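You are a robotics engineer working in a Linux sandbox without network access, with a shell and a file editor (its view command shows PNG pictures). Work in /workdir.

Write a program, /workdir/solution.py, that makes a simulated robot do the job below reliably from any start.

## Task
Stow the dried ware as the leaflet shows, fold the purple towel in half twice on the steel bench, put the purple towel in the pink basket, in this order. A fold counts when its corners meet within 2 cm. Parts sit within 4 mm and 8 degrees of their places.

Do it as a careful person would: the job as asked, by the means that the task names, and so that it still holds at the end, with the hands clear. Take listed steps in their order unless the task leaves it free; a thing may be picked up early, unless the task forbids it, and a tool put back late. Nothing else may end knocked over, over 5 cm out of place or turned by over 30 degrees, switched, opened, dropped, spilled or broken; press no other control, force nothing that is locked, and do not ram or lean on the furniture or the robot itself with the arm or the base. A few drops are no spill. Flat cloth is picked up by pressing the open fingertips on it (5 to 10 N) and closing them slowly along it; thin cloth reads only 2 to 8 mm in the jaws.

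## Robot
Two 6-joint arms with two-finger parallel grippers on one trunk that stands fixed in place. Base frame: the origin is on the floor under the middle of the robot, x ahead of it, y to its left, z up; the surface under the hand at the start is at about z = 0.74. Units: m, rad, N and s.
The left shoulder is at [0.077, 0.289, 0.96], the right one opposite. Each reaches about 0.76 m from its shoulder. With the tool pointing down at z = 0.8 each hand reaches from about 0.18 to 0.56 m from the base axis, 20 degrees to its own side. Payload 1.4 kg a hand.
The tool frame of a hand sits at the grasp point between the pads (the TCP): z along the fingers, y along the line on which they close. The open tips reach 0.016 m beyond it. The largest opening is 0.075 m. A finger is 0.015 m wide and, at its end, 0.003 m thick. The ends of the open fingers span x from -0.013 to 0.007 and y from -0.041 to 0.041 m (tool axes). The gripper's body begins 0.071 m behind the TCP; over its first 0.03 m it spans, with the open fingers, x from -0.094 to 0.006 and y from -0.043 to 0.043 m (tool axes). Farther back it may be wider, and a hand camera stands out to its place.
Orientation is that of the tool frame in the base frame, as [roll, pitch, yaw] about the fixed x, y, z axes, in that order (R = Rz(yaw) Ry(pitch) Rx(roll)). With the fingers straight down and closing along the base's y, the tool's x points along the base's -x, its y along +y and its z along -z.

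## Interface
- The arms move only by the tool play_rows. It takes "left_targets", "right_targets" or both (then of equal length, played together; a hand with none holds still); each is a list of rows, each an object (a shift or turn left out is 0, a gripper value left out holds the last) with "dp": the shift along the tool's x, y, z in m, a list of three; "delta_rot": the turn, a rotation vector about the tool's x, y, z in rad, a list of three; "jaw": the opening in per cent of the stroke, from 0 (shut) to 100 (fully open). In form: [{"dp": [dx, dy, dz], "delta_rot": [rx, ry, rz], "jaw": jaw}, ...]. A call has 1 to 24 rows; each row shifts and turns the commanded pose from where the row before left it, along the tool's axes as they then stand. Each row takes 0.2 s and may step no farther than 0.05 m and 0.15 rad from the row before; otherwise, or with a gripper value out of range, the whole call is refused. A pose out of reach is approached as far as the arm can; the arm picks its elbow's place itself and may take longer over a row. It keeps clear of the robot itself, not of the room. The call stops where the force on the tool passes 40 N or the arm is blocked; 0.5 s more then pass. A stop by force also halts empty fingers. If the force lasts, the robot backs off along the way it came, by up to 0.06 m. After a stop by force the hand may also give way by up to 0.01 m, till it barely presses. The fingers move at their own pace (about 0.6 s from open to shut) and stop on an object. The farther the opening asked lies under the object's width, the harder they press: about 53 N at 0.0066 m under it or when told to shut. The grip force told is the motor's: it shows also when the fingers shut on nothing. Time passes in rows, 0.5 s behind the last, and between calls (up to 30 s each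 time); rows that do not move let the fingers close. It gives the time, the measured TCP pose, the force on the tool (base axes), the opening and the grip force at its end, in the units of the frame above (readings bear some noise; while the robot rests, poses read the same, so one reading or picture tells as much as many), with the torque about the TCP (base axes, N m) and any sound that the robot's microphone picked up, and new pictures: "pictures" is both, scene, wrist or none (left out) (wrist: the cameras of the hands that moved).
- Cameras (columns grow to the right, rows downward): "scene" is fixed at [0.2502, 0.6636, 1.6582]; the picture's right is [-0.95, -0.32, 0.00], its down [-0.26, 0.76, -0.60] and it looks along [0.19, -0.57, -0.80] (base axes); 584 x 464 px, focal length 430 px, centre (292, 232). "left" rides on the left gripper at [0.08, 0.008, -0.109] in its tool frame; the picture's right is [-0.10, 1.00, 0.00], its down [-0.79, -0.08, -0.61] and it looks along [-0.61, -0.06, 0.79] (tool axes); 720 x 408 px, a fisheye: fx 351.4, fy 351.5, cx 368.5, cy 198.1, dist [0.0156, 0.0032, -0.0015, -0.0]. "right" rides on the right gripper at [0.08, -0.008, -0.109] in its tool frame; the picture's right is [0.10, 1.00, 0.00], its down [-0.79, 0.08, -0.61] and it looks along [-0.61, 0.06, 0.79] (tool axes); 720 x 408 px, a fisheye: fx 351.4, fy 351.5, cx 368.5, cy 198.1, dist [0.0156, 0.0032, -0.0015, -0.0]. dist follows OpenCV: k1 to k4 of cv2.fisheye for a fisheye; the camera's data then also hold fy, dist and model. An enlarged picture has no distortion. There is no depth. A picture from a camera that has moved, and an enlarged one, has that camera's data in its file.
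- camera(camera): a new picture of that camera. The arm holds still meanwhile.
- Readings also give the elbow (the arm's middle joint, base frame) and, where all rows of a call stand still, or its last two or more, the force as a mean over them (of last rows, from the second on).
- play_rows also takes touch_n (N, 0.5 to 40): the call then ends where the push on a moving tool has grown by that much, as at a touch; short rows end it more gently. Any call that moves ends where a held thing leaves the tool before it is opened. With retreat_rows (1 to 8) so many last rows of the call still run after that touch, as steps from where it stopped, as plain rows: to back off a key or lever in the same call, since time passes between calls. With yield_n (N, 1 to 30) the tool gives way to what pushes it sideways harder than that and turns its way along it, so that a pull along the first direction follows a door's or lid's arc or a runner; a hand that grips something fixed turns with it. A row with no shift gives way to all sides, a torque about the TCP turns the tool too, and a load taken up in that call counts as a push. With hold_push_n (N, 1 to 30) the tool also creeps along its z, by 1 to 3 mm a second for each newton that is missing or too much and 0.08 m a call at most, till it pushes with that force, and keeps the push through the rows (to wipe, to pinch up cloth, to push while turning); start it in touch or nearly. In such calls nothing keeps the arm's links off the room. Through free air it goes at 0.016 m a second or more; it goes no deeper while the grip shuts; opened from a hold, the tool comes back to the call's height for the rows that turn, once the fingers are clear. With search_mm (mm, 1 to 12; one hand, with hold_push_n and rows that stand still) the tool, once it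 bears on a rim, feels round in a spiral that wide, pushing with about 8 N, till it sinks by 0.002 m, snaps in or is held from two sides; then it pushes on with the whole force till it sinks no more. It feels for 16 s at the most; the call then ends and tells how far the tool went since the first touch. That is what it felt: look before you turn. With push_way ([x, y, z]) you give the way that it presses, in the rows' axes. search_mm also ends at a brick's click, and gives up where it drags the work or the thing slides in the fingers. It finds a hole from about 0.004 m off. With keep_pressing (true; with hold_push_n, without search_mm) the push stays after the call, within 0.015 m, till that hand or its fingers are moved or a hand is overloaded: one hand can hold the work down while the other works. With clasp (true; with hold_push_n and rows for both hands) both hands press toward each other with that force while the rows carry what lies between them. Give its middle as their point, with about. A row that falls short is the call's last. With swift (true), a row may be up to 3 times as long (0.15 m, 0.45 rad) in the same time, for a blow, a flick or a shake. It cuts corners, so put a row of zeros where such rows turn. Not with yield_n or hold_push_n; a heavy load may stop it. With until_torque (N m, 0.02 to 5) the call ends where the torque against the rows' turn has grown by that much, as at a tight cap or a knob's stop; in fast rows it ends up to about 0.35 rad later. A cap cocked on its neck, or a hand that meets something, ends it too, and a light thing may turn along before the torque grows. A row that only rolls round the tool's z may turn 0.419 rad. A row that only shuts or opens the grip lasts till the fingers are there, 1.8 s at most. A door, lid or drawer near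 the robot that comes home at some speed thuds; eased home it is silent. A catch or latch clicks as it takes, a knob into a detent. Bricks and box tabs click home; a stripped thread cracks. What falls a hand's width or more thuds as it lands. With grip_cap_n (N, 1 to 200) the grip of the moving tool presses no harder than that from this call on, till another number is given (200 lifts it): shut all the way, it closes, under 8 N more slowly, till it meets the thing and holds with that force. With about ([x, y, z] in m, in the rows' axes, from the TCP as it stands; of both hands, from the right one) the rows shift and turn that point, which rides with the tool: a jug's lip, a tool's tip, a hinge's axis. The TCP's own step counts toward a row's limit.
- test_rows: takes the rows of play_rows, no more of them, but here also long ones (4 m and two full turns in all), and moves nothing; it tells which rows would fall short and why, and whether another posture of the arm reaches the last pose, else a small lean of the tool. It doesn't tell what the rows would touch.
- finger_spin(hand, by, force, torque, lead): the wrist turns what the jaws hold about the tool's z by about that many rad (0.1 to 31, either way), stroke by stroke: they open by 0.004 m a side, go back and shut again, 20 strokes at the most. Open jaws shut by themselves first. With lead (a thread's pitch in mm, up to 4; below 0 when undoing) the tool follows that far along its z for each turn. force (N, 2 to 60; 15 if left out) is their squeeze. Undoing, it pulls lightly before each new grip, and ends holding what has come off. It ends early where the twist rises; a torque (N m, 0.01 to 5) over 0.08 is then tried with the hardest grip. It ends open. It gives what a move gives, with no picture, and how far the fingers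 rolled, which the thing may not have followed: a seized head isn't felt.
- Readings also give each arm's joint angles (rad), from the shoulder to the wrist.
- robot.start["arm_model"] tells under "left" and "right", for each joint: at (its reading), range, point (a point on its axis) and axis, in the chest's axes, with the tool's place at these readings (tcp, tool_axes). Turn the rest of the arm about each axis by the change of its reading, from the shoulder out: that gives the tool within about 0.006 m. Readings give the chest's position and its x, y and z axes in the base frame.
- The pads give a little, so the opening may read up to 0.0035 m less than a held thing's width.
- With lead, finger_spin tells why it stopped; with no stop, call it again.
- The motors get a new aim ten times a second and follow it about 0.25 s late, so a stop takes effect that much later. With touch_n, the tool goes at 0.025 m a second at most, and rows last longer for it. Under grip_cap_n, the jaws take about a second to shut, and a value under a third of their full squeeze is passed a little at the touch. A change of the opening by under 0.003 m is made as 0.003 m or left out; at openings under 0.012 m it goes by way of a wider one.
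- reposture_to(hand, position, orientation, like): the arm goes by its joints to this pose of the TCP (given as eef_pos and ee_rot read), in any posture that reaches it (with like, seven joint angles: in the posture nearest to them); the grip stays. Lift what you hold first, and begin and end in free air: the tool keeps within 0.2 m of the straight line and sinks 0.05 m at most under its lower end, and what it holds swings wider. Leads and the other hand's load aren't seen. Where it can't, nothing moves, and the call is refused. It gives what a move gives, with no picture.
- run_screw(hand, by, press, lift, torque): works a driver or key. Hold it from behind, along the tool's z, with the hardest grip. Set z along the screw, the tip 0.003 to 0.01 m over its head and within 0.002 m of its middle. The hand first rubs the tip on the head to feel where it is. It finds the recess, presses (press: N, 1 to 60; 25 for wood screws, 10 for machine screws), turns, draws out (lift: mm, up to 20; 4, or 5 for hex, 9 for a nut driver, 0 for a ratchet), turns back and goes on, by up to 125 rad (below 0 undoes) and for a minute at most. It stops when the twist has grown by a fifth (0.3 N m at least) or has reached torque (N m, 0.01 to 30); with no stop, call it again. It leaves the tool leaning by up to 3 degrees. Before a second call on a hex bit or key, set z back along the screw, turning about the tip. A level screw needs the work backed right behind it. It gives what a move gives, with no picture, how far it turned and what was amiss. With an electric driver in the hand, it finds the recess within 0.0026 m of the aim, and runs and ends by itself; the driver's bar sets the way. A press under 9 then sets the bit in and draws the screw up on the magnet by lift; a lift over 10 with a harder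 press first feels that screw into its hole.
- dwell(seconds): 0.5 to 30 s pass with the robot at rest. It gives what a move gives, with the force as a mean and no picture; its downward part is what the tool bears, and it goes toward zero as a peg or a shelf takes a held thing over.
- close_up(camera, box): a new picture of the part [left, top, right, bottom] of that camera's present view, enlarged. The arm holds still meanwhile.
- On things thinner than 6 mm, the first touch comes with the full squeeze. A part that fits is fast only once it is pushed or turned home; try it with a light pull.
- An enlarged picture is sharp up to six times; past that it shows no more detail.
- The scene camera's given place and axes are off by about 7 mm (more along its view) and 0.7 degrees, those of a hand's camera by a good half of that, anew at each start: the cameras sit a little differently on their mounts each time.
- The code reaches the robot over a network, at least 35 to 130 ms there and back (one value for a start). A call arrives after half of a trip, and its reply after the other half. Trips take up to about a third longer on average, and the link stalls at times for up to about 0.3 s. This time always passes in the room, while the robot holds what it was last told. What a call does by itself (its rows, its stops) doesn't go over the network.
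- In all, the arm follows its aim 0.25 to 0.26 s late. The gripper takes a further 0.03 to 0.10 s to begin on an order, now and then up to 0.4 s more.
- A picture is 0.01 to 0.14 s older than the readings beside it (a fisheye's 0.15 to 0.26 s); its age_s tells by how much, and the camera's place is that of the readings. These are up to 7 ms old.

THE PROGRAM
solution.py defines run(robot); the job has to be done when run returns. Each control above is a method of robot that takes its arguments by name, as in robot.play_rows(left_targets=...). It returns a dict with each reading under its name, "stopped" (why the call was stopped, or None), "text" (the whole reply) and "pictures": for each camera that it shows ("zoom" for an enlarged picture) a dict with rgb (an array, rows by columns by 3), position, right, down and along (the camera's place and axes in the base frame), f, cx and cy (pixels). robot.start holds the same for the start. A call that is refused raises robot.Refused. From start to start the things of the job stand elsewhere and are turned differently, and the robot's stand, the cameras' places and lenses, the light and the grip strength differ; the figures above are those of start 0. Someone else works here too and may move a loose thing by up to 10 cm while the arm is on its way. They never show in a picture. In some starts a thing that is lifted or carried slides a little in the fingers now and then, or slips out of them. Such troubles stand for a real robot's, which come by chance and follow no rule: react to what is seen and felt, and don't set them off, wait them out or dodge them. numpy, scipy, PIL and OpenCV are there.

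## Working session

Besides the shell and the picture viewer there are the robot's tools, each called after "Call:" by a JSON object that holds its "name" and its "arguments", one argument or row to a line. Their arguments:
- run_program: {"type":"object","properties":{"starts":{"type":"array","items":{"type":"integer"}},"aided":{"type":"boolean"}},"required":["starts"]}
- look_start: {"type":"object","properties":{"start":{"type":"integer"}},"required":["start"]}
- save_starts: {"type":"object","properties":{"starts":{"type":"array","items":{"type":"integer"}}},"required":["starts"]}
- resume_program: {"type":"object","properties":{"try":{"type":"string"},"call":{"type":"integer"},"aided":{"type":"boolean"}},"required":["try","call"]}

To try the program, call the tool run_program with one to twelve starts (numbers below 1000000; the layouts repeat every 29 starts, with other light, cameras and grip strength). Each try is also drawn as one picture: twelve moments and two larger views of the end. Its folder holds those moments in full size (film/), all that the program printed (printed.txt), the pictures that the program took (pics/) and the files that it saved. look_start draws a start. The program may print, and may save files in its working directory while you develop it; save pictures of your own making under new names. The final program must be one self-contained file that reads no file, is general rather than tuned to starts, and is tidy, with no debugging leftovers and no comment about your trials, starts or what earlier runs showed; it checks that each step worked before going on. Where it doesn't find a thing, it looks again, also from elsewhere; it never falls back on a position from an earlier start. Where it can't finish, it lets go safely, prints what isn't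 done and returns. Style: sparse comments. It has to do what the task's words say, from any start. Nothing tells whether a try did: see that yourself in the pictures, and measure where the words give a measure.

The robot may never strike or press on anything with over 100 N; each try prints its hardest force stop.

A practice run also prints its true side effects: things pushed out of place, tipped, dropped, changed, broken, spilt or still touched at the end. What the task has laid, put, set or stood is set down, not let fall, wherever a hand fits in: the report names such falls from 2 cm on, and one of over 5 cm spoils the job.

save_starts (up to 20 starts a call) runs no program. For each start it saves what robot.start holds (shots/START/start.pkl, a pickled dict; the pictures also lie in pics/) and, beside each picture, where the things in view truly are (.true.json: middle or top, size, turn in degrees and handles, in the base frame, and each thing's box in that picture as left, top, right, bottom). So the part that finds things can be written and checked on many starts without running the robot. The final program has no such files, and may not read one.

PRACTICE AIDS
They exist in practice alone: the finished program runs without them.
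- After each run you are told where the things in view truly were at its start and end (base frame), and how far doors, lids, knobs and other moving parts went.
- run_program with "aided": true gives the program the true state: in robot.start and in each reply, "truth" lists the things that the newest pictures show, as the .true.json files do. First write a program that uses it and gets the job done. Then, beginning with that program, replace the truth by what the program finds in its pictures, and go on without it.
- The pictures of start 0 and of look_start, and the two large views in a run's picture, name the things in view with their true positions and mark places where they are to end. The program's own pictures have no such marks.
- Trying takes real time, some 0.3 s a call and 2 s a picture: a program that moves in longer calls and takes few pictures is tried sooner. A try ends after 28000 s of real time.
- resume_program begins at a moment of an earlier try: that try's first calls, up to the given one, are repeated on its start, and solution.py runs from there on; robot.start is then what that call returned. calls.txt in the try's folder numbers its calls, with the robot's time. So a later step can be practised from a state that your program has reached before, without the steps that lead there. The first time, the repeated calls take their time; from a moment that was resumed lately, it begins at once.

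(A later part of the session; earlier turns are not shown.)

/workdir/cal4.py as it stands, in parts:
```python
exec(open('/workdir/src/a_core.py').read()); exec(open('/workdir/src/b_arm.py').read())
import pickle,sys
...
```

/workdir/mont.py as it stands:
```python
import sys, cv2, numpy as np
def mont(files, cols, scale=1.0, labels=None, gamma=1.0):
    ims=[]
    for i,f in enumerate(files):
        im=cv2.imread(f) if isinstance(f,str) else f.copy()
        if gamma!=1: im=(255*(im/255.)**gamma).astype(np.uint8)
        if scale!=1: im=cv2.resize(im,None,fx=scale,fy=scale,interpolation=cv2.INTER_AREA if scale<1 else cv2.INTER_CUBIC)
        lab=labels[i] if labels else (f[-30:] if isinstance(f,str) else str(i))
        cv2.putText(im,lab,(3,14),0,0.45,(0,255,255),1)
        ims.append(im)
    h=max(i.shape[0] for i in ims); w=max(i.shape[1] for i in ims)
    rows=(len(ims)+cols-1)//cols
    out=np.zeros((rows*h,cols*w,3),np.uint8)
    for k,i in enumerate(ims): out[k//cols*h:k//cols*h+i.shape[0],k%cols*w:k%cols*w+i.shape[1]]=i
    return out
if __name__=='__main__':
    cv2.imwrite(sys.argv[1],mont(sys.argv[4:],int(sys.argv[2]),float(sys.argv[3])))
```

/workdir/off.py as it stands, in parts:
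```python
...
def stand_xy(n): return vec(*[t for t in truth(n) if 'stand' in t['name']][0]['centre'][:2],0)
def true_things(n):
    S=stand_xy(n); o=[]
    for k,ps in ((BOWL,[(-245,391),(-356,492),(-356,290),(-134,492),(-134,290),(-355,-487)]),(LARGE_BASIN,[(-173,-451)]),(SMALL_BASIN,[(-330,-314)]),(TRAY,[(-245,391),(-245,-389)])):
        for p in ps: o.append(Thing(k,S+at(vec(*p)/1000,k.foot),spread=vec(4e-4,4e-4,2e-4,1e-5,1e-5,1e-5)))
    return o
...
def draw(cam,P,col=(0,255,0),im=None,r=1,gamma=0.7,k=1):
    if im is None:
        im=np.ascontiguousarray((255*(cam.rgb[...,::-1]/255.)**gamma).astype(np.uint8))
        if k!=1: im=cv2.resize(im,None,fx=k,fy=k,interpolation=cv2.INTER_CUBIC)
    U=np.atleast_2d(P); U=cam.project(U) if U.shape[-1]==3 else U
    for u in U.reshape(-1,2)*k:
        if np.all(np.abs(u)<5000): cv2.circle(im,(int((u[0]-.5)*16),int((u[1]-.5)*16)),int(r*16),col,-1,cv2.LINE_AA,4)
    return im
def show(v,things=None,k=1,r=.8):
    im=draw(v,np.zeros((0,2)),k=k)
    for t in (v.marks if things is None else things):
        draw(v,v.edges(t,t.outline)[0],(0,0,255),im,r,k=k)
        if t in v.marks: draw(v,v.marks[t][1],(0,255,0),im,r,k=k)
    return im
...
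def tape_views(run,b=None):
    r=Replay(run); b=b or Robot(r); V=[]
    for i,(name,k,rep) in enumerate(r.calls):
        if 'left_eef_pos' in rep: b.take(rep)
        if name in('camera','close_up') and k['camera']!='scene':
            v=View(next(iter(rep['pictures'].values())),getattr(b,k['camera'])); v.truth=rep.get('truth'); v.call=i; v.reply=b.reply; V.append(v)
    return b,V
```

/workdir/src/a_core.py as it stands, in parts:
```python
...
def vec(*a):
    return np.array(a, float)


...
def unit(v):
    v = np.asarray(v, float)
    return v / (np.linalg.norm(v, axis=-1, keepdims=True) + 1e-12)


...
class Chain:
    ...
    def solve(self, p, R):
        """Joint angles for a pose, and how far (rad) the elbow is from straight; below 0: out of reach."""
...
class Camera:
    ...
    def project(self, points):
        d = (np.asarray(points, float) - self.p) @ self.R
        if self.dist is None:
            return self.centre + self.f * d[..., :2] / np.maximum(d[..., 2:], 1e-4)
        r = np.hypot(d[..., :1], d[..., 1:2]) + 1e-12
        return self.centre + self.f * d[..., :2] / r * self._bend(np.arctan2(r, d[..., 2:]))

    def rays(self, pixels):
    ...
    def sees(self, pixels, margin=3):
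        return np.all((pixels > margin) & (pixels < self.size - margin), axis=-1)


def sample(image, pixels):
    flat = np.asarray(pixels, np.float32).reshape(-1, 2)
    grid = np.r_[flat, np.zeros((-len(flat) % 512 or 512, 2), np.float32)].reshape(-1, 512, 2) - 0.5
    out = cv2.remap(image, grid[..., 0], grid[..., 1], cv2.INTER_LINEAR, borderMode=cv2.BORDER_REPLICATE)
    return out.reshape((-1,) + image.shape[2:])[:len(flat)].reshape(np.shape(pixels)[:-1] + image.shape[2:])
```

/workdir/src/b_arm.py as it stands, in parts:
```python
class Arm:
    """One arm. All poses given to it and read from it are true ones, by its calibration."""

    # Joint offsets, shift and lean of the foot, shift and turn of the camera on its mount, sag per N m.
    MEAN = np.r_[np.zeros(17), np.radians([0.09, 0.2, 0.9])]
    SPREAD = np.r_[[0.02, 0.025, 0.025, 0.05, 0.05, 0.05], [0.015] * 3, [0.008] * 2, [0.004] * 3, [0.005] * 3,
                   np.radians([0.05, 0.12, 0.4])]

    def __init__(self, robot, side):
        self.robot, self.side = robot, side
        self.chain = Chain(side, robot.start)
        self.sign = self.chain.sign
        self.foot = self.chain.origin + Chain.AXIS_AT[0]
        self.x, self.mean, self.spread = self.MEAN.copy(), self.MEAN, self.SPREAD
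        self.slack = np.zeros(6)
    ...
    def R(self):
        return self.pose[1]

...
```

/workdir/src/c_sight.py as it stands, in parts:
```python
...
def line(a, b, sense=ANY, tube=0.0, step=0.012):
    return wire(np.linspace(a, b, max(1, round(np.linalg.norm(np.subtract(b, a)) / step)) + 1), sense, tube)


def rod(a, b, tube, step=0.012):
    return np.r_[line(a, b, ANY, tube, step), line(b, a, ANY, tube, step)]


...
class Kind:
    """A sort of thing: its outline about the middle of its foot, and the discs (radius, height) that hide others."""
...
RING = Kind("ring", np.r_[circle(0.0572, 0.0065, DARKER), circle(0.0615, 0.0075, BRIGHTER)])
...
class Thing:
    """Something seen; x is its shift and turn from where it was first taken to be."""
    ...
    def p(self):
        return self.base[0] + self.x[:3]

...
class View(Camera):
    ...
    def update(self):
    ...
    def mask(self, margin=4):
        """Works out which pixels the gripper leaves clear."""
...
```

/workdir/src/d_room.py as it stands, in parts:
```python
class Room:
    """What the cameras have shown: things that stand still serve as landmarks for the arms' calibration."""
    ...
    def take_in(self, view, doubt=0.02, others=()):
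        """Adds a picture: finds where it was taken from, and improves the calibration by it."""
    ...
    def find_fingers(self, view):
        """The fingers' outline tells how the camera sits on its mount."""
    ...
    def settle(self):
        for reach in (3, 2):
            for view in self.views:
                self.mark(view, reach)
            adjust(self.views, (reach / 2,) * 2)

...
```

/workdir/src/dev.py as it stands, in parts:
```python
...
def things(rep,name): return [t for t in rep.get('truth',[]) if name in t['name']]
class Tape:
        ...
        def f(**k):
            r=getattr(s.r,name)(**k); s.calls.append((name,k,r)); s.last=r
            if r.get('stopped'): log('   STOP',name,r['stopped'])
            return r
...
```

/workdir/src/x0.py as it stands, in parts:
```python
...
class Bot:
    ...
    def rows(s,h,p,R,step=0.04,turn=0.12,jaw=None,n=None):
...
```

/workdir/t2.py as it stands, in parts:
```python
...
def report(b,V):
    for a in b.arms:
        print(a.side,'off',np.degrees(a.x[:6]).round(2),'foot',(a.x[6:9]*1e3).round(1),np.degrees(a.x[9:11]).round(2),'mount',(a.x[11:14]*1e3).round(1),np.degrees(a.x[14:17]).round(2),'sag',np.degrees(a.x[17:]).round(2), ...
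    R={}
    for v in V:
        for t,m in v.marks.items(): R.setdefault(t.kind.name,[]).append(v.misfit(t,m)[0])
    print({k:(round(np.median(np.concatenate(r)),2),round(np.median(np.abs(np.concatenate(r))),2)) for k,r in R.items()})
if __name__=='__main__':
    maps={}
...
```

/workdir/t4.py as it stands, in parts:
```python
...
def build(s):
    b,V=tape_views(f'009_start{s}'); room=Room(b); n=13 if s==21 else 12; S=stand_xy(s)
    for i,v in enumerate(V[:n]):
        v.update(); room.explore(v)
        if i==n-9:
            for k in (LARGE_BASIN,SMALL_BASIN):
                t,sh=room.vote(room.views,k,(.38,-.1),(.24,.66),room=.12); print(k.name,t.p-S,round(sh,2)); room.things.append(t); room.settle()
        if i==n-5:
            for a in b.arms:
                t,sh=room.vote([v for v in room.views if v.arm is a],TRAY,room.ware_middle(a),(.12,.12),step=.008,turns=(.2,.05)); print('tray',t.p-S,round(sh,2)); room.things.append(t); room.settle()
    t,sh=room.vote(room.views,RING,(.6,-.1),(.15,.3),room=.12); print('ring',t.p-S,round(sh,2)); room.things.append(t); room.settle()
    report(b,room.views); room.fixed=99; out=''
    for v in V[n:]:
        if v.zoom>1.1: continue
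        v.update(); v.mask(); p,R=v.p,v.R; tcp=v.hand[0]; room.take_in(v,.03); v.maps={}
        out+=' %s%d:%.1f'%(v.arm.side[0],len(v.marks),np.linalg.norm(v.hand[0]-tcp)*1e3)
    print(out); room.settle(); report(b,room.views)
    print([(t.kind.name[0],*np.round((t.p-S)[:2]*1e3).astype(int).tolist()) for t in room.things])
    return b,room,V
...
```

```bash
cd /workdir; python3 - <<'E'
s=open('src/b_arm.py').read()
s=s.replace("MEAN = np.r_[np.zeros(17), np.radians([0.09, 0.2, 0.9])]","MEAN = np.radians(np.r_[0, -0.4, np.zeros(8), -0.7, np.zeros(6), 0.075, 0.14, 0.45])")
s=s.replace("np.radians([0.05, 0.12, 0.4])]","np.radians([0.03, 0.06, 0.2])]").replace("[0.008] * 2","[0.005] * 2").replace("[0.02, 0.025, 0.025, 0.05, 0.05, 0.05]","[0.01, 0.017, 0.017, 0.05, 0.04, 0.06]")
open('src/b_arm.py','w').write(s)
E
cat > t5.py <<'E'
from off import *
from t2 import report
def full(s):
    b,V=tape_views(f'009_start{s}'); room=Room(b); S=stand_xy(s); room.fixed=999
    room.things=true_things(s)+[Thing(RING,S+(0,.1245,.74),spread=vec(1e-3,1e-3,1e-3,1e-5,1e-5,1e-5))]
    for i,v in enumerate(V):
        v.update()
        if v.zoom>1.1: v.x=V[i-1].x; v.update(); v.mask(); continue
        if i<13: room.find_fingers(v)
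        v.mask(); room.take_in(v,.1 if i<8 else .04); v.maps={}
    room.settle()
    for i,v in enumerate(V):
        if v.zoom>1.1: v.x=V[i-1].x; v.update()
    return b,room,V,S
def stand_parts():
    P={}
    for k,y in (('postL',.022),('postR',-.217)): P[k]=rod((.08,y,.02),(.08,y,.24),.005)
    P['rail']=rod((.08,-.19,.269),(.08,0,.269),.005)
    for k,y in enumerate((-.013,-.095,-.177)): P['peg%d'%k]=rod((.072,y,.271),(.032,y,.281),.0022,.005)
    return P
if __name__=='__main__':
    ims=[]
    for s in (0,1,3):
        b,room,V,S=full(s); report(b,room.views); print(room.things[-1].p-S)
        parts=[Thing(Kind(k,o),S+(0,0,.74)) for k,o in stand_parts().items()]
        Z=[v for v in V if v.zoom>1.1 and v.hand[0][2]>.85 and v.R[2,2]>-.3]
        if s!=3: ims+=[cv2.resize(show(v,parts,r=1.5),(540,540)) for v in Z[:3]]
    cv2.imwrite('v/a.png',mont(ims,3,1))
E
python3 t5.py
```

```text
left off [-0.53 -0.21 -0.6  -0.17 -1.44 -3.55] foot [-2.8 -1.5 -0.2] [ 0.17 -0.83] mount [3.  1.1 1.7] [0.05 0.15 0.51] sag [0.07 0.11 0.21] slack [0.09 0.04 0.05 0.1  0.06 0.08]
right off [-0.12 -0.84  0.28  2.95 -1.    4.42] foot [14.9 -6.2 -2.8] [ 0.2  -1.13] mount [1.4 0.5 1.6] [-0.04  0.12 -0.26] sag [0.11 0.14 0.36] slack [0.08 0.04 0.06 0.12 0.06 0.06]
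{'fingers': (np.float64(0.0), np.float64(0.17)), 'bowl': (np.float64(0.14), np.float64(0.23)), 'tray': (np.float64(-0.15), np.float64(0.21)), 'ring': (np.float64(0.05), np.float64(0.43)), 'large basin': (np.float64(-0.19), np.float64(0.43)), 'small basin': (np.float64(-0.1), np.float64(0.47))}
[0.0004 0.1241 0.7413]
left off [ 0.43 -0.19 -0.1   2.72  1.12  0.57] foot [11.5 -0.2 -0.8] [-0.13 -0.76] mount [-4.8  1.5  3.8] [0.05 0.07 0.54] sag [0.06 0.11 0.24] slack [0.09 0.05 0.05 0.08 0.06 0.07]
right off [-0.02 -0.84 -0.3   3.22  0.31  1.6 ] foot [13.7 -0.3 -2.8] [ 0.03 -0.47] mount [ 0.6  3.  -1.6] [0.12 0.31 0.08] sag [0.07 0.12 0.41] slack [0.07 0.04 0.03 0.06 0.05 0.06]
{'fingers': (np.float64(0.03), np.float64(0.15)), 'bowl': (np.float64(0.1), np.float64(0.2)), 'tray': (np.float64(-0.08), np.float64(0.2)), 'large basin': (np.float64(-0.24), np.float64(0.49)), 'small basin': (np.float64(-0.19), np.float64(0.48)), 'ring': (np.float64(0.05), np.float64(0.45))}
[0.0004 0.1244 0.7408]
left off [-0.1   0.03 -0.43  1.93 -0.92 -3.19] foot [ 6.7  0.8 -2.3] [ 0.3  -1.16] mount [ 4.8 -3.1 -3.1] [ 0.07 -0.02 -0.26] sag [0.06 0.1  0.22] slack [0.12 0.04 0.04 0.08 0.07 0.08]
right off [ 0.04 -0.97 -0.27 -2.71  0.22 -3.87] foot [-11.5   3.    0.8] [ 0.12 -0.44] mount [-2.4 -4.1  6. ] [-0.15 -0.06  0.15] sag [0.08 0.12 0.31] slack [0.07 0.04 0.03 0.07 0.06 0.07]
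{'fingers': (np.float64(0.01), np.float64(0.16)), 'bowl': (np.float64(0.13), np.float64(0.21)), 'tray': (np.float64(-0.13), np.float64(0.21)), 'large basin': (np.float64(-0.15), np.float64(0.51)), 'small basin': (np.float64(-0.19), np.float64(0.48)), 'ring': (np.float64(0.06), np.float64(0.42))}
[0.0005 0.1243 0.7411]
```

View /workdir/v/a.png

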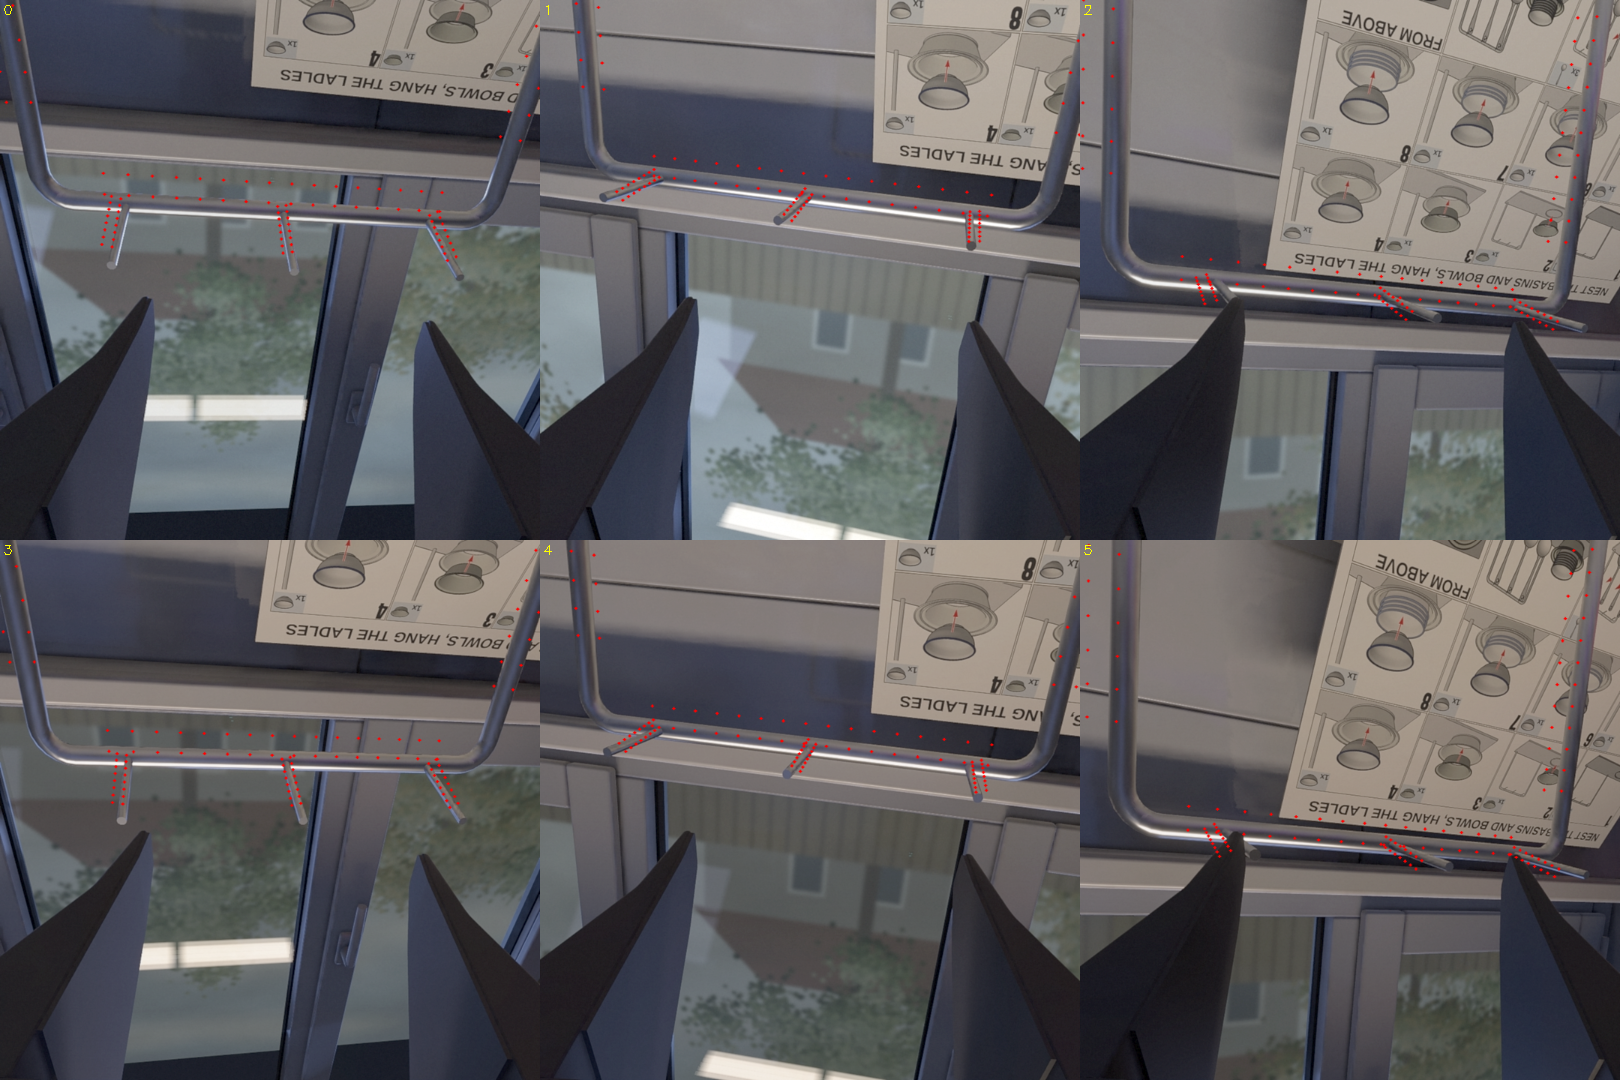

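```bash
cd /workdir; cat > t6.py <<'E'
from t5 import *
from scipy.optimize import minimize
D=[]
for s in (0,1,3):
    b,room,V,S=full(s)
    for v in V[10:]:
        if np.linalg.norm(v.p-S-(.08,-.1,.9))<.5:
            im=cv2.GaussianBlur(v.rgb.astype(np.float32),(0,0),1.0*v.grain); lv=cv2.blur(im,(15,15))+15
            v.gx=cv2.Sobel(im,-1,1,0)/8/lv*v.grain; v.gy=cv2.Sobel(im,-1,0,1)/8/lv*v.grain; v.S=S+(0,0,.74); v.image=None; D.append(v)
def score(rows,zoom_only=False,signed=False):
    tot=cnt=0
    for v in D:
        if zoom_only and v.zoom<1.1: continue
        P=rows[:,:3]+v.S; T=rows[:,3:6]; P=P+rows[:,9:]*unit(np.cross(P-v.p,T)); u=v.project(P); ok=v.sees(u)&(sample(v.room,u)>0)
        if not ok.any(): continue
        u=u[ok]; n=unit(v.project(P[ok]+1e-4*T[ok])-u)[:,::-1]*(-1,1); g=sample(v.gx,u)*n[:,:1]+sample(v.gy,u)*n[:,1:]
        w=2 if v.zoom>1.1 else 1
        tot+=w*np.tanh((g.mean(-1) if signed else np.sqrt((g**2).mean(-1)))/.06).sum(); cnt+=w*ok.sum()
    return tot/max(cnt,1)
def opt(name,f,x0,span,n=300,**k):
    rng=np.random.default_rng(0); x0=vec(*x0); span=vec(*span); best=x0; bs=score(f(x0),**k)
    for sc,m in ((1,n),(.3,n//3),(.1,n//4)):
        c=best
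        for d in rng.uniform(-1,1,(m,len(x0))):
            s=score(f(c+d*span*sc),**k)
            if s>bs: bs,best=s,c+d*span*sc
    r=minimize(lambda y:-score(f(best+y*span*.1),**k),np.zeros(len(x0)),method='Nelder-Mead',options=dict(maxfev=120,initial_simplex=np.r_[np.zeros((1,len(x0))),np.eye(len(x0))*.5]))
    best=best+r.x*span*.1; print(name,(best*1e3).round(1),round(-r.fun,2)); return best
opt('postL',lambda p:rod((p[0],p[1],.02),(p[0],p[1],.24),p[2]),(.08,.022,.004),(.012,.008,.001))
opt('postR',lambda p:rod((p[0],p[1],.02),(p[0],p[1],.24),p[2]),(.08,-.215,.004),(.012,.008,.001))
opt('rail',lambda p:rod((p[0],-.19,p[1]),(p[0],0,p[1]),p[2]),(.08,.275,.004),(.012,.012,.001))
for y in (-.013,-.095,-.177):
    opt('peg',lambda p:rod((.072,p[0],p[1]),(.035,p[0],p[2]),p[3],.004),(y,.274,.282,.002),(.005,.008,.008,.0004),600,zoom_only=True)
opt('front',lambda p:line((p[0],.2,p[1]),(p[0],-.2,p[1])),(-.098,.002),(.004,.004),100)
opt('front+',lambda p:line((p[0],.2,p[1]),(p[0],-.2,p[1])),(-.098,.002),(.004,.004),100,signed=True)
opt('front-',lambda p:line((p[0],-.2,p[1]),(p[0],.2,p[1])),(-.098,.002),(.004,.004),100,signed=True)
opt('left',lambda p:line((.09,p[0],p[1]),(-.09,p[0],p[1])),(.2225,.002),(.004,.004),100)
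opt('right',lambda p:line((.09,p[0],p[1]),(-.09,p[0],p[1])),(-.2225,.002),(.004,.004),100)
E
time python3 t6.py
```

```text
postL [75.  22.   4.3] 0.74
postR [  72.4 -211.9    3.1] 0.62
rail [ 72.7 274.4   4.8] 0.77
peg [-15.7 276.8 277.6   1.8] 0.76
peg [-94.9 277.  276.    2. ] 0.75
peg [-174.1  276.3  278.3    2.3] 0.74
front [-98.8   2.9] 0.88
front+ [-98.8   2.8] 0.87
front- [-96.1   4.9] 0.83
left [220.5   8.2] 0.51
right [-224.7    7.8] 0.69
real	1m36.809s
user	1m34.744s
sys	0m2.236s
```

```bash
cd /workdir; cat > t6.py <<'E'
from t5 import *
obs={0:{'t3':[(111,265),(65,198),None],'t2':[(294,271),(238,220),(357,317)],'t1':[(459,276),(432,246),(503,326)]},
     1:{'t3':[(122,281),(68,211),None],'t2':[(303,280),(248,233),(369,325)],'t1':[(459,279),(439,258),(505,333)],'r3':[(128,220),(119,193),None],'r2':[(289,225),(270,211),None],'r1':[(432,228),(432,228),None]}}
ims=[]
for s in (0,1):
    b,room,V,S=full(s); Z=[v for v in V if v.zoom>1.1 and v.hand[0][2]>.85 and v.R[2,2]>-.3]
    for k,us in obs[s].items():
        A=np.zeros((3,3)); c=np.zeros(3)
        for v,u in zip(Z,us):
            if u: d=v.rays(vec(*u)*720/540); M=np.eye(3)-np.outer(d,d); A+=M; c+=M@v.p
        P=np.linalg.solve(A,c); print(s,k,((P-S-(0,0,.74))*1e3).round(1),[np.round(v.project(P)*540/720-u,1) for v,u in zip(Z,us) if u])
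    print(len(Z))
    if s==1:
        for v in Z[3:]: ims.append(cv2.resize(draw(v,S+vec(.03,-.095,1.02)),(540,540)))
        L=[v for v in V if v.zoom>3.5]
        ims+=[cv2.resize(draw(v,np.zeros((0,2)))[::-1,::-1],(540,540)) for v in L]
cv2.imwrite('v/a.png',mont(ims,3,1))
E
time python3 t6.py; ls runs/009_start0/pics | tail -50 | grep zoom.png; grep skip runs/009_start0/log.txt
```

```text
0 t3 [  15.2 -172.3  279.5] [array([ 0.4, -0.5]), array([-0.5,  0.4])]
0 t2 [ 13.9 -93.8 279.1] [array([1.7, 0.1]), array([-1. ,  0.2]), array([-1.1, -0.3])]
0 t1 [ 14.7 -15.7 279.2] [array([ 3. , -0.1]), array([-1.9, -0.7]), array([-1.5,  0.9])]
6
1 t3 [  16.8 -173.8  279.8] [array([-0.2,  0.3]), array([ 0.3, -0.3])]
1 t2 [ 14.3 -94.5 278.7] [array([2.7, 1.8]), array([-0.7, -2. ]), array([-2.5,  0.3])]
1 t1 [ 15.3 -16.9 279.1] [array([4.5, 2.3]), array([-1.7, -3.1]), array([-3.6,  0.9])]
1 r3 [  69.7 -175.   275.4] [array([-1.1,  1.6]), array([ 1.3, -1.4])]
1 r2 [ 66.3 -94.4 274.9] [array([-1.3,  1.7]), array([ 1.5, -1.6])]
1 r1 [ 65.4 -14.8 274.1] [array([-0.9,  0.9]), array([ 1., -1.])]
6
075_zoom.png
078_zoom.png
081_zoom.png
085_zoom.png
090_zoom.png
093_zoom.png
098_zoom.png
103_zoom.png
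107_zoom.png
skip left [0.5292 0.0223 0.9108] 20 0
skip left [0.5256 0.024  0.8535] 35 -40
skip left [0.5202 0.2445 0.8649] 45 -85
skip left [ 0.6158 -0.0567  0.9158] 55 0
skip right [ 0.5246 -0.0359  0.8531] 35 40
skip right [ 0.5714 -0.4966  0.9206] 20 0
real	0m35.111s
user	0m34.070s
sys	0m1.184s
```

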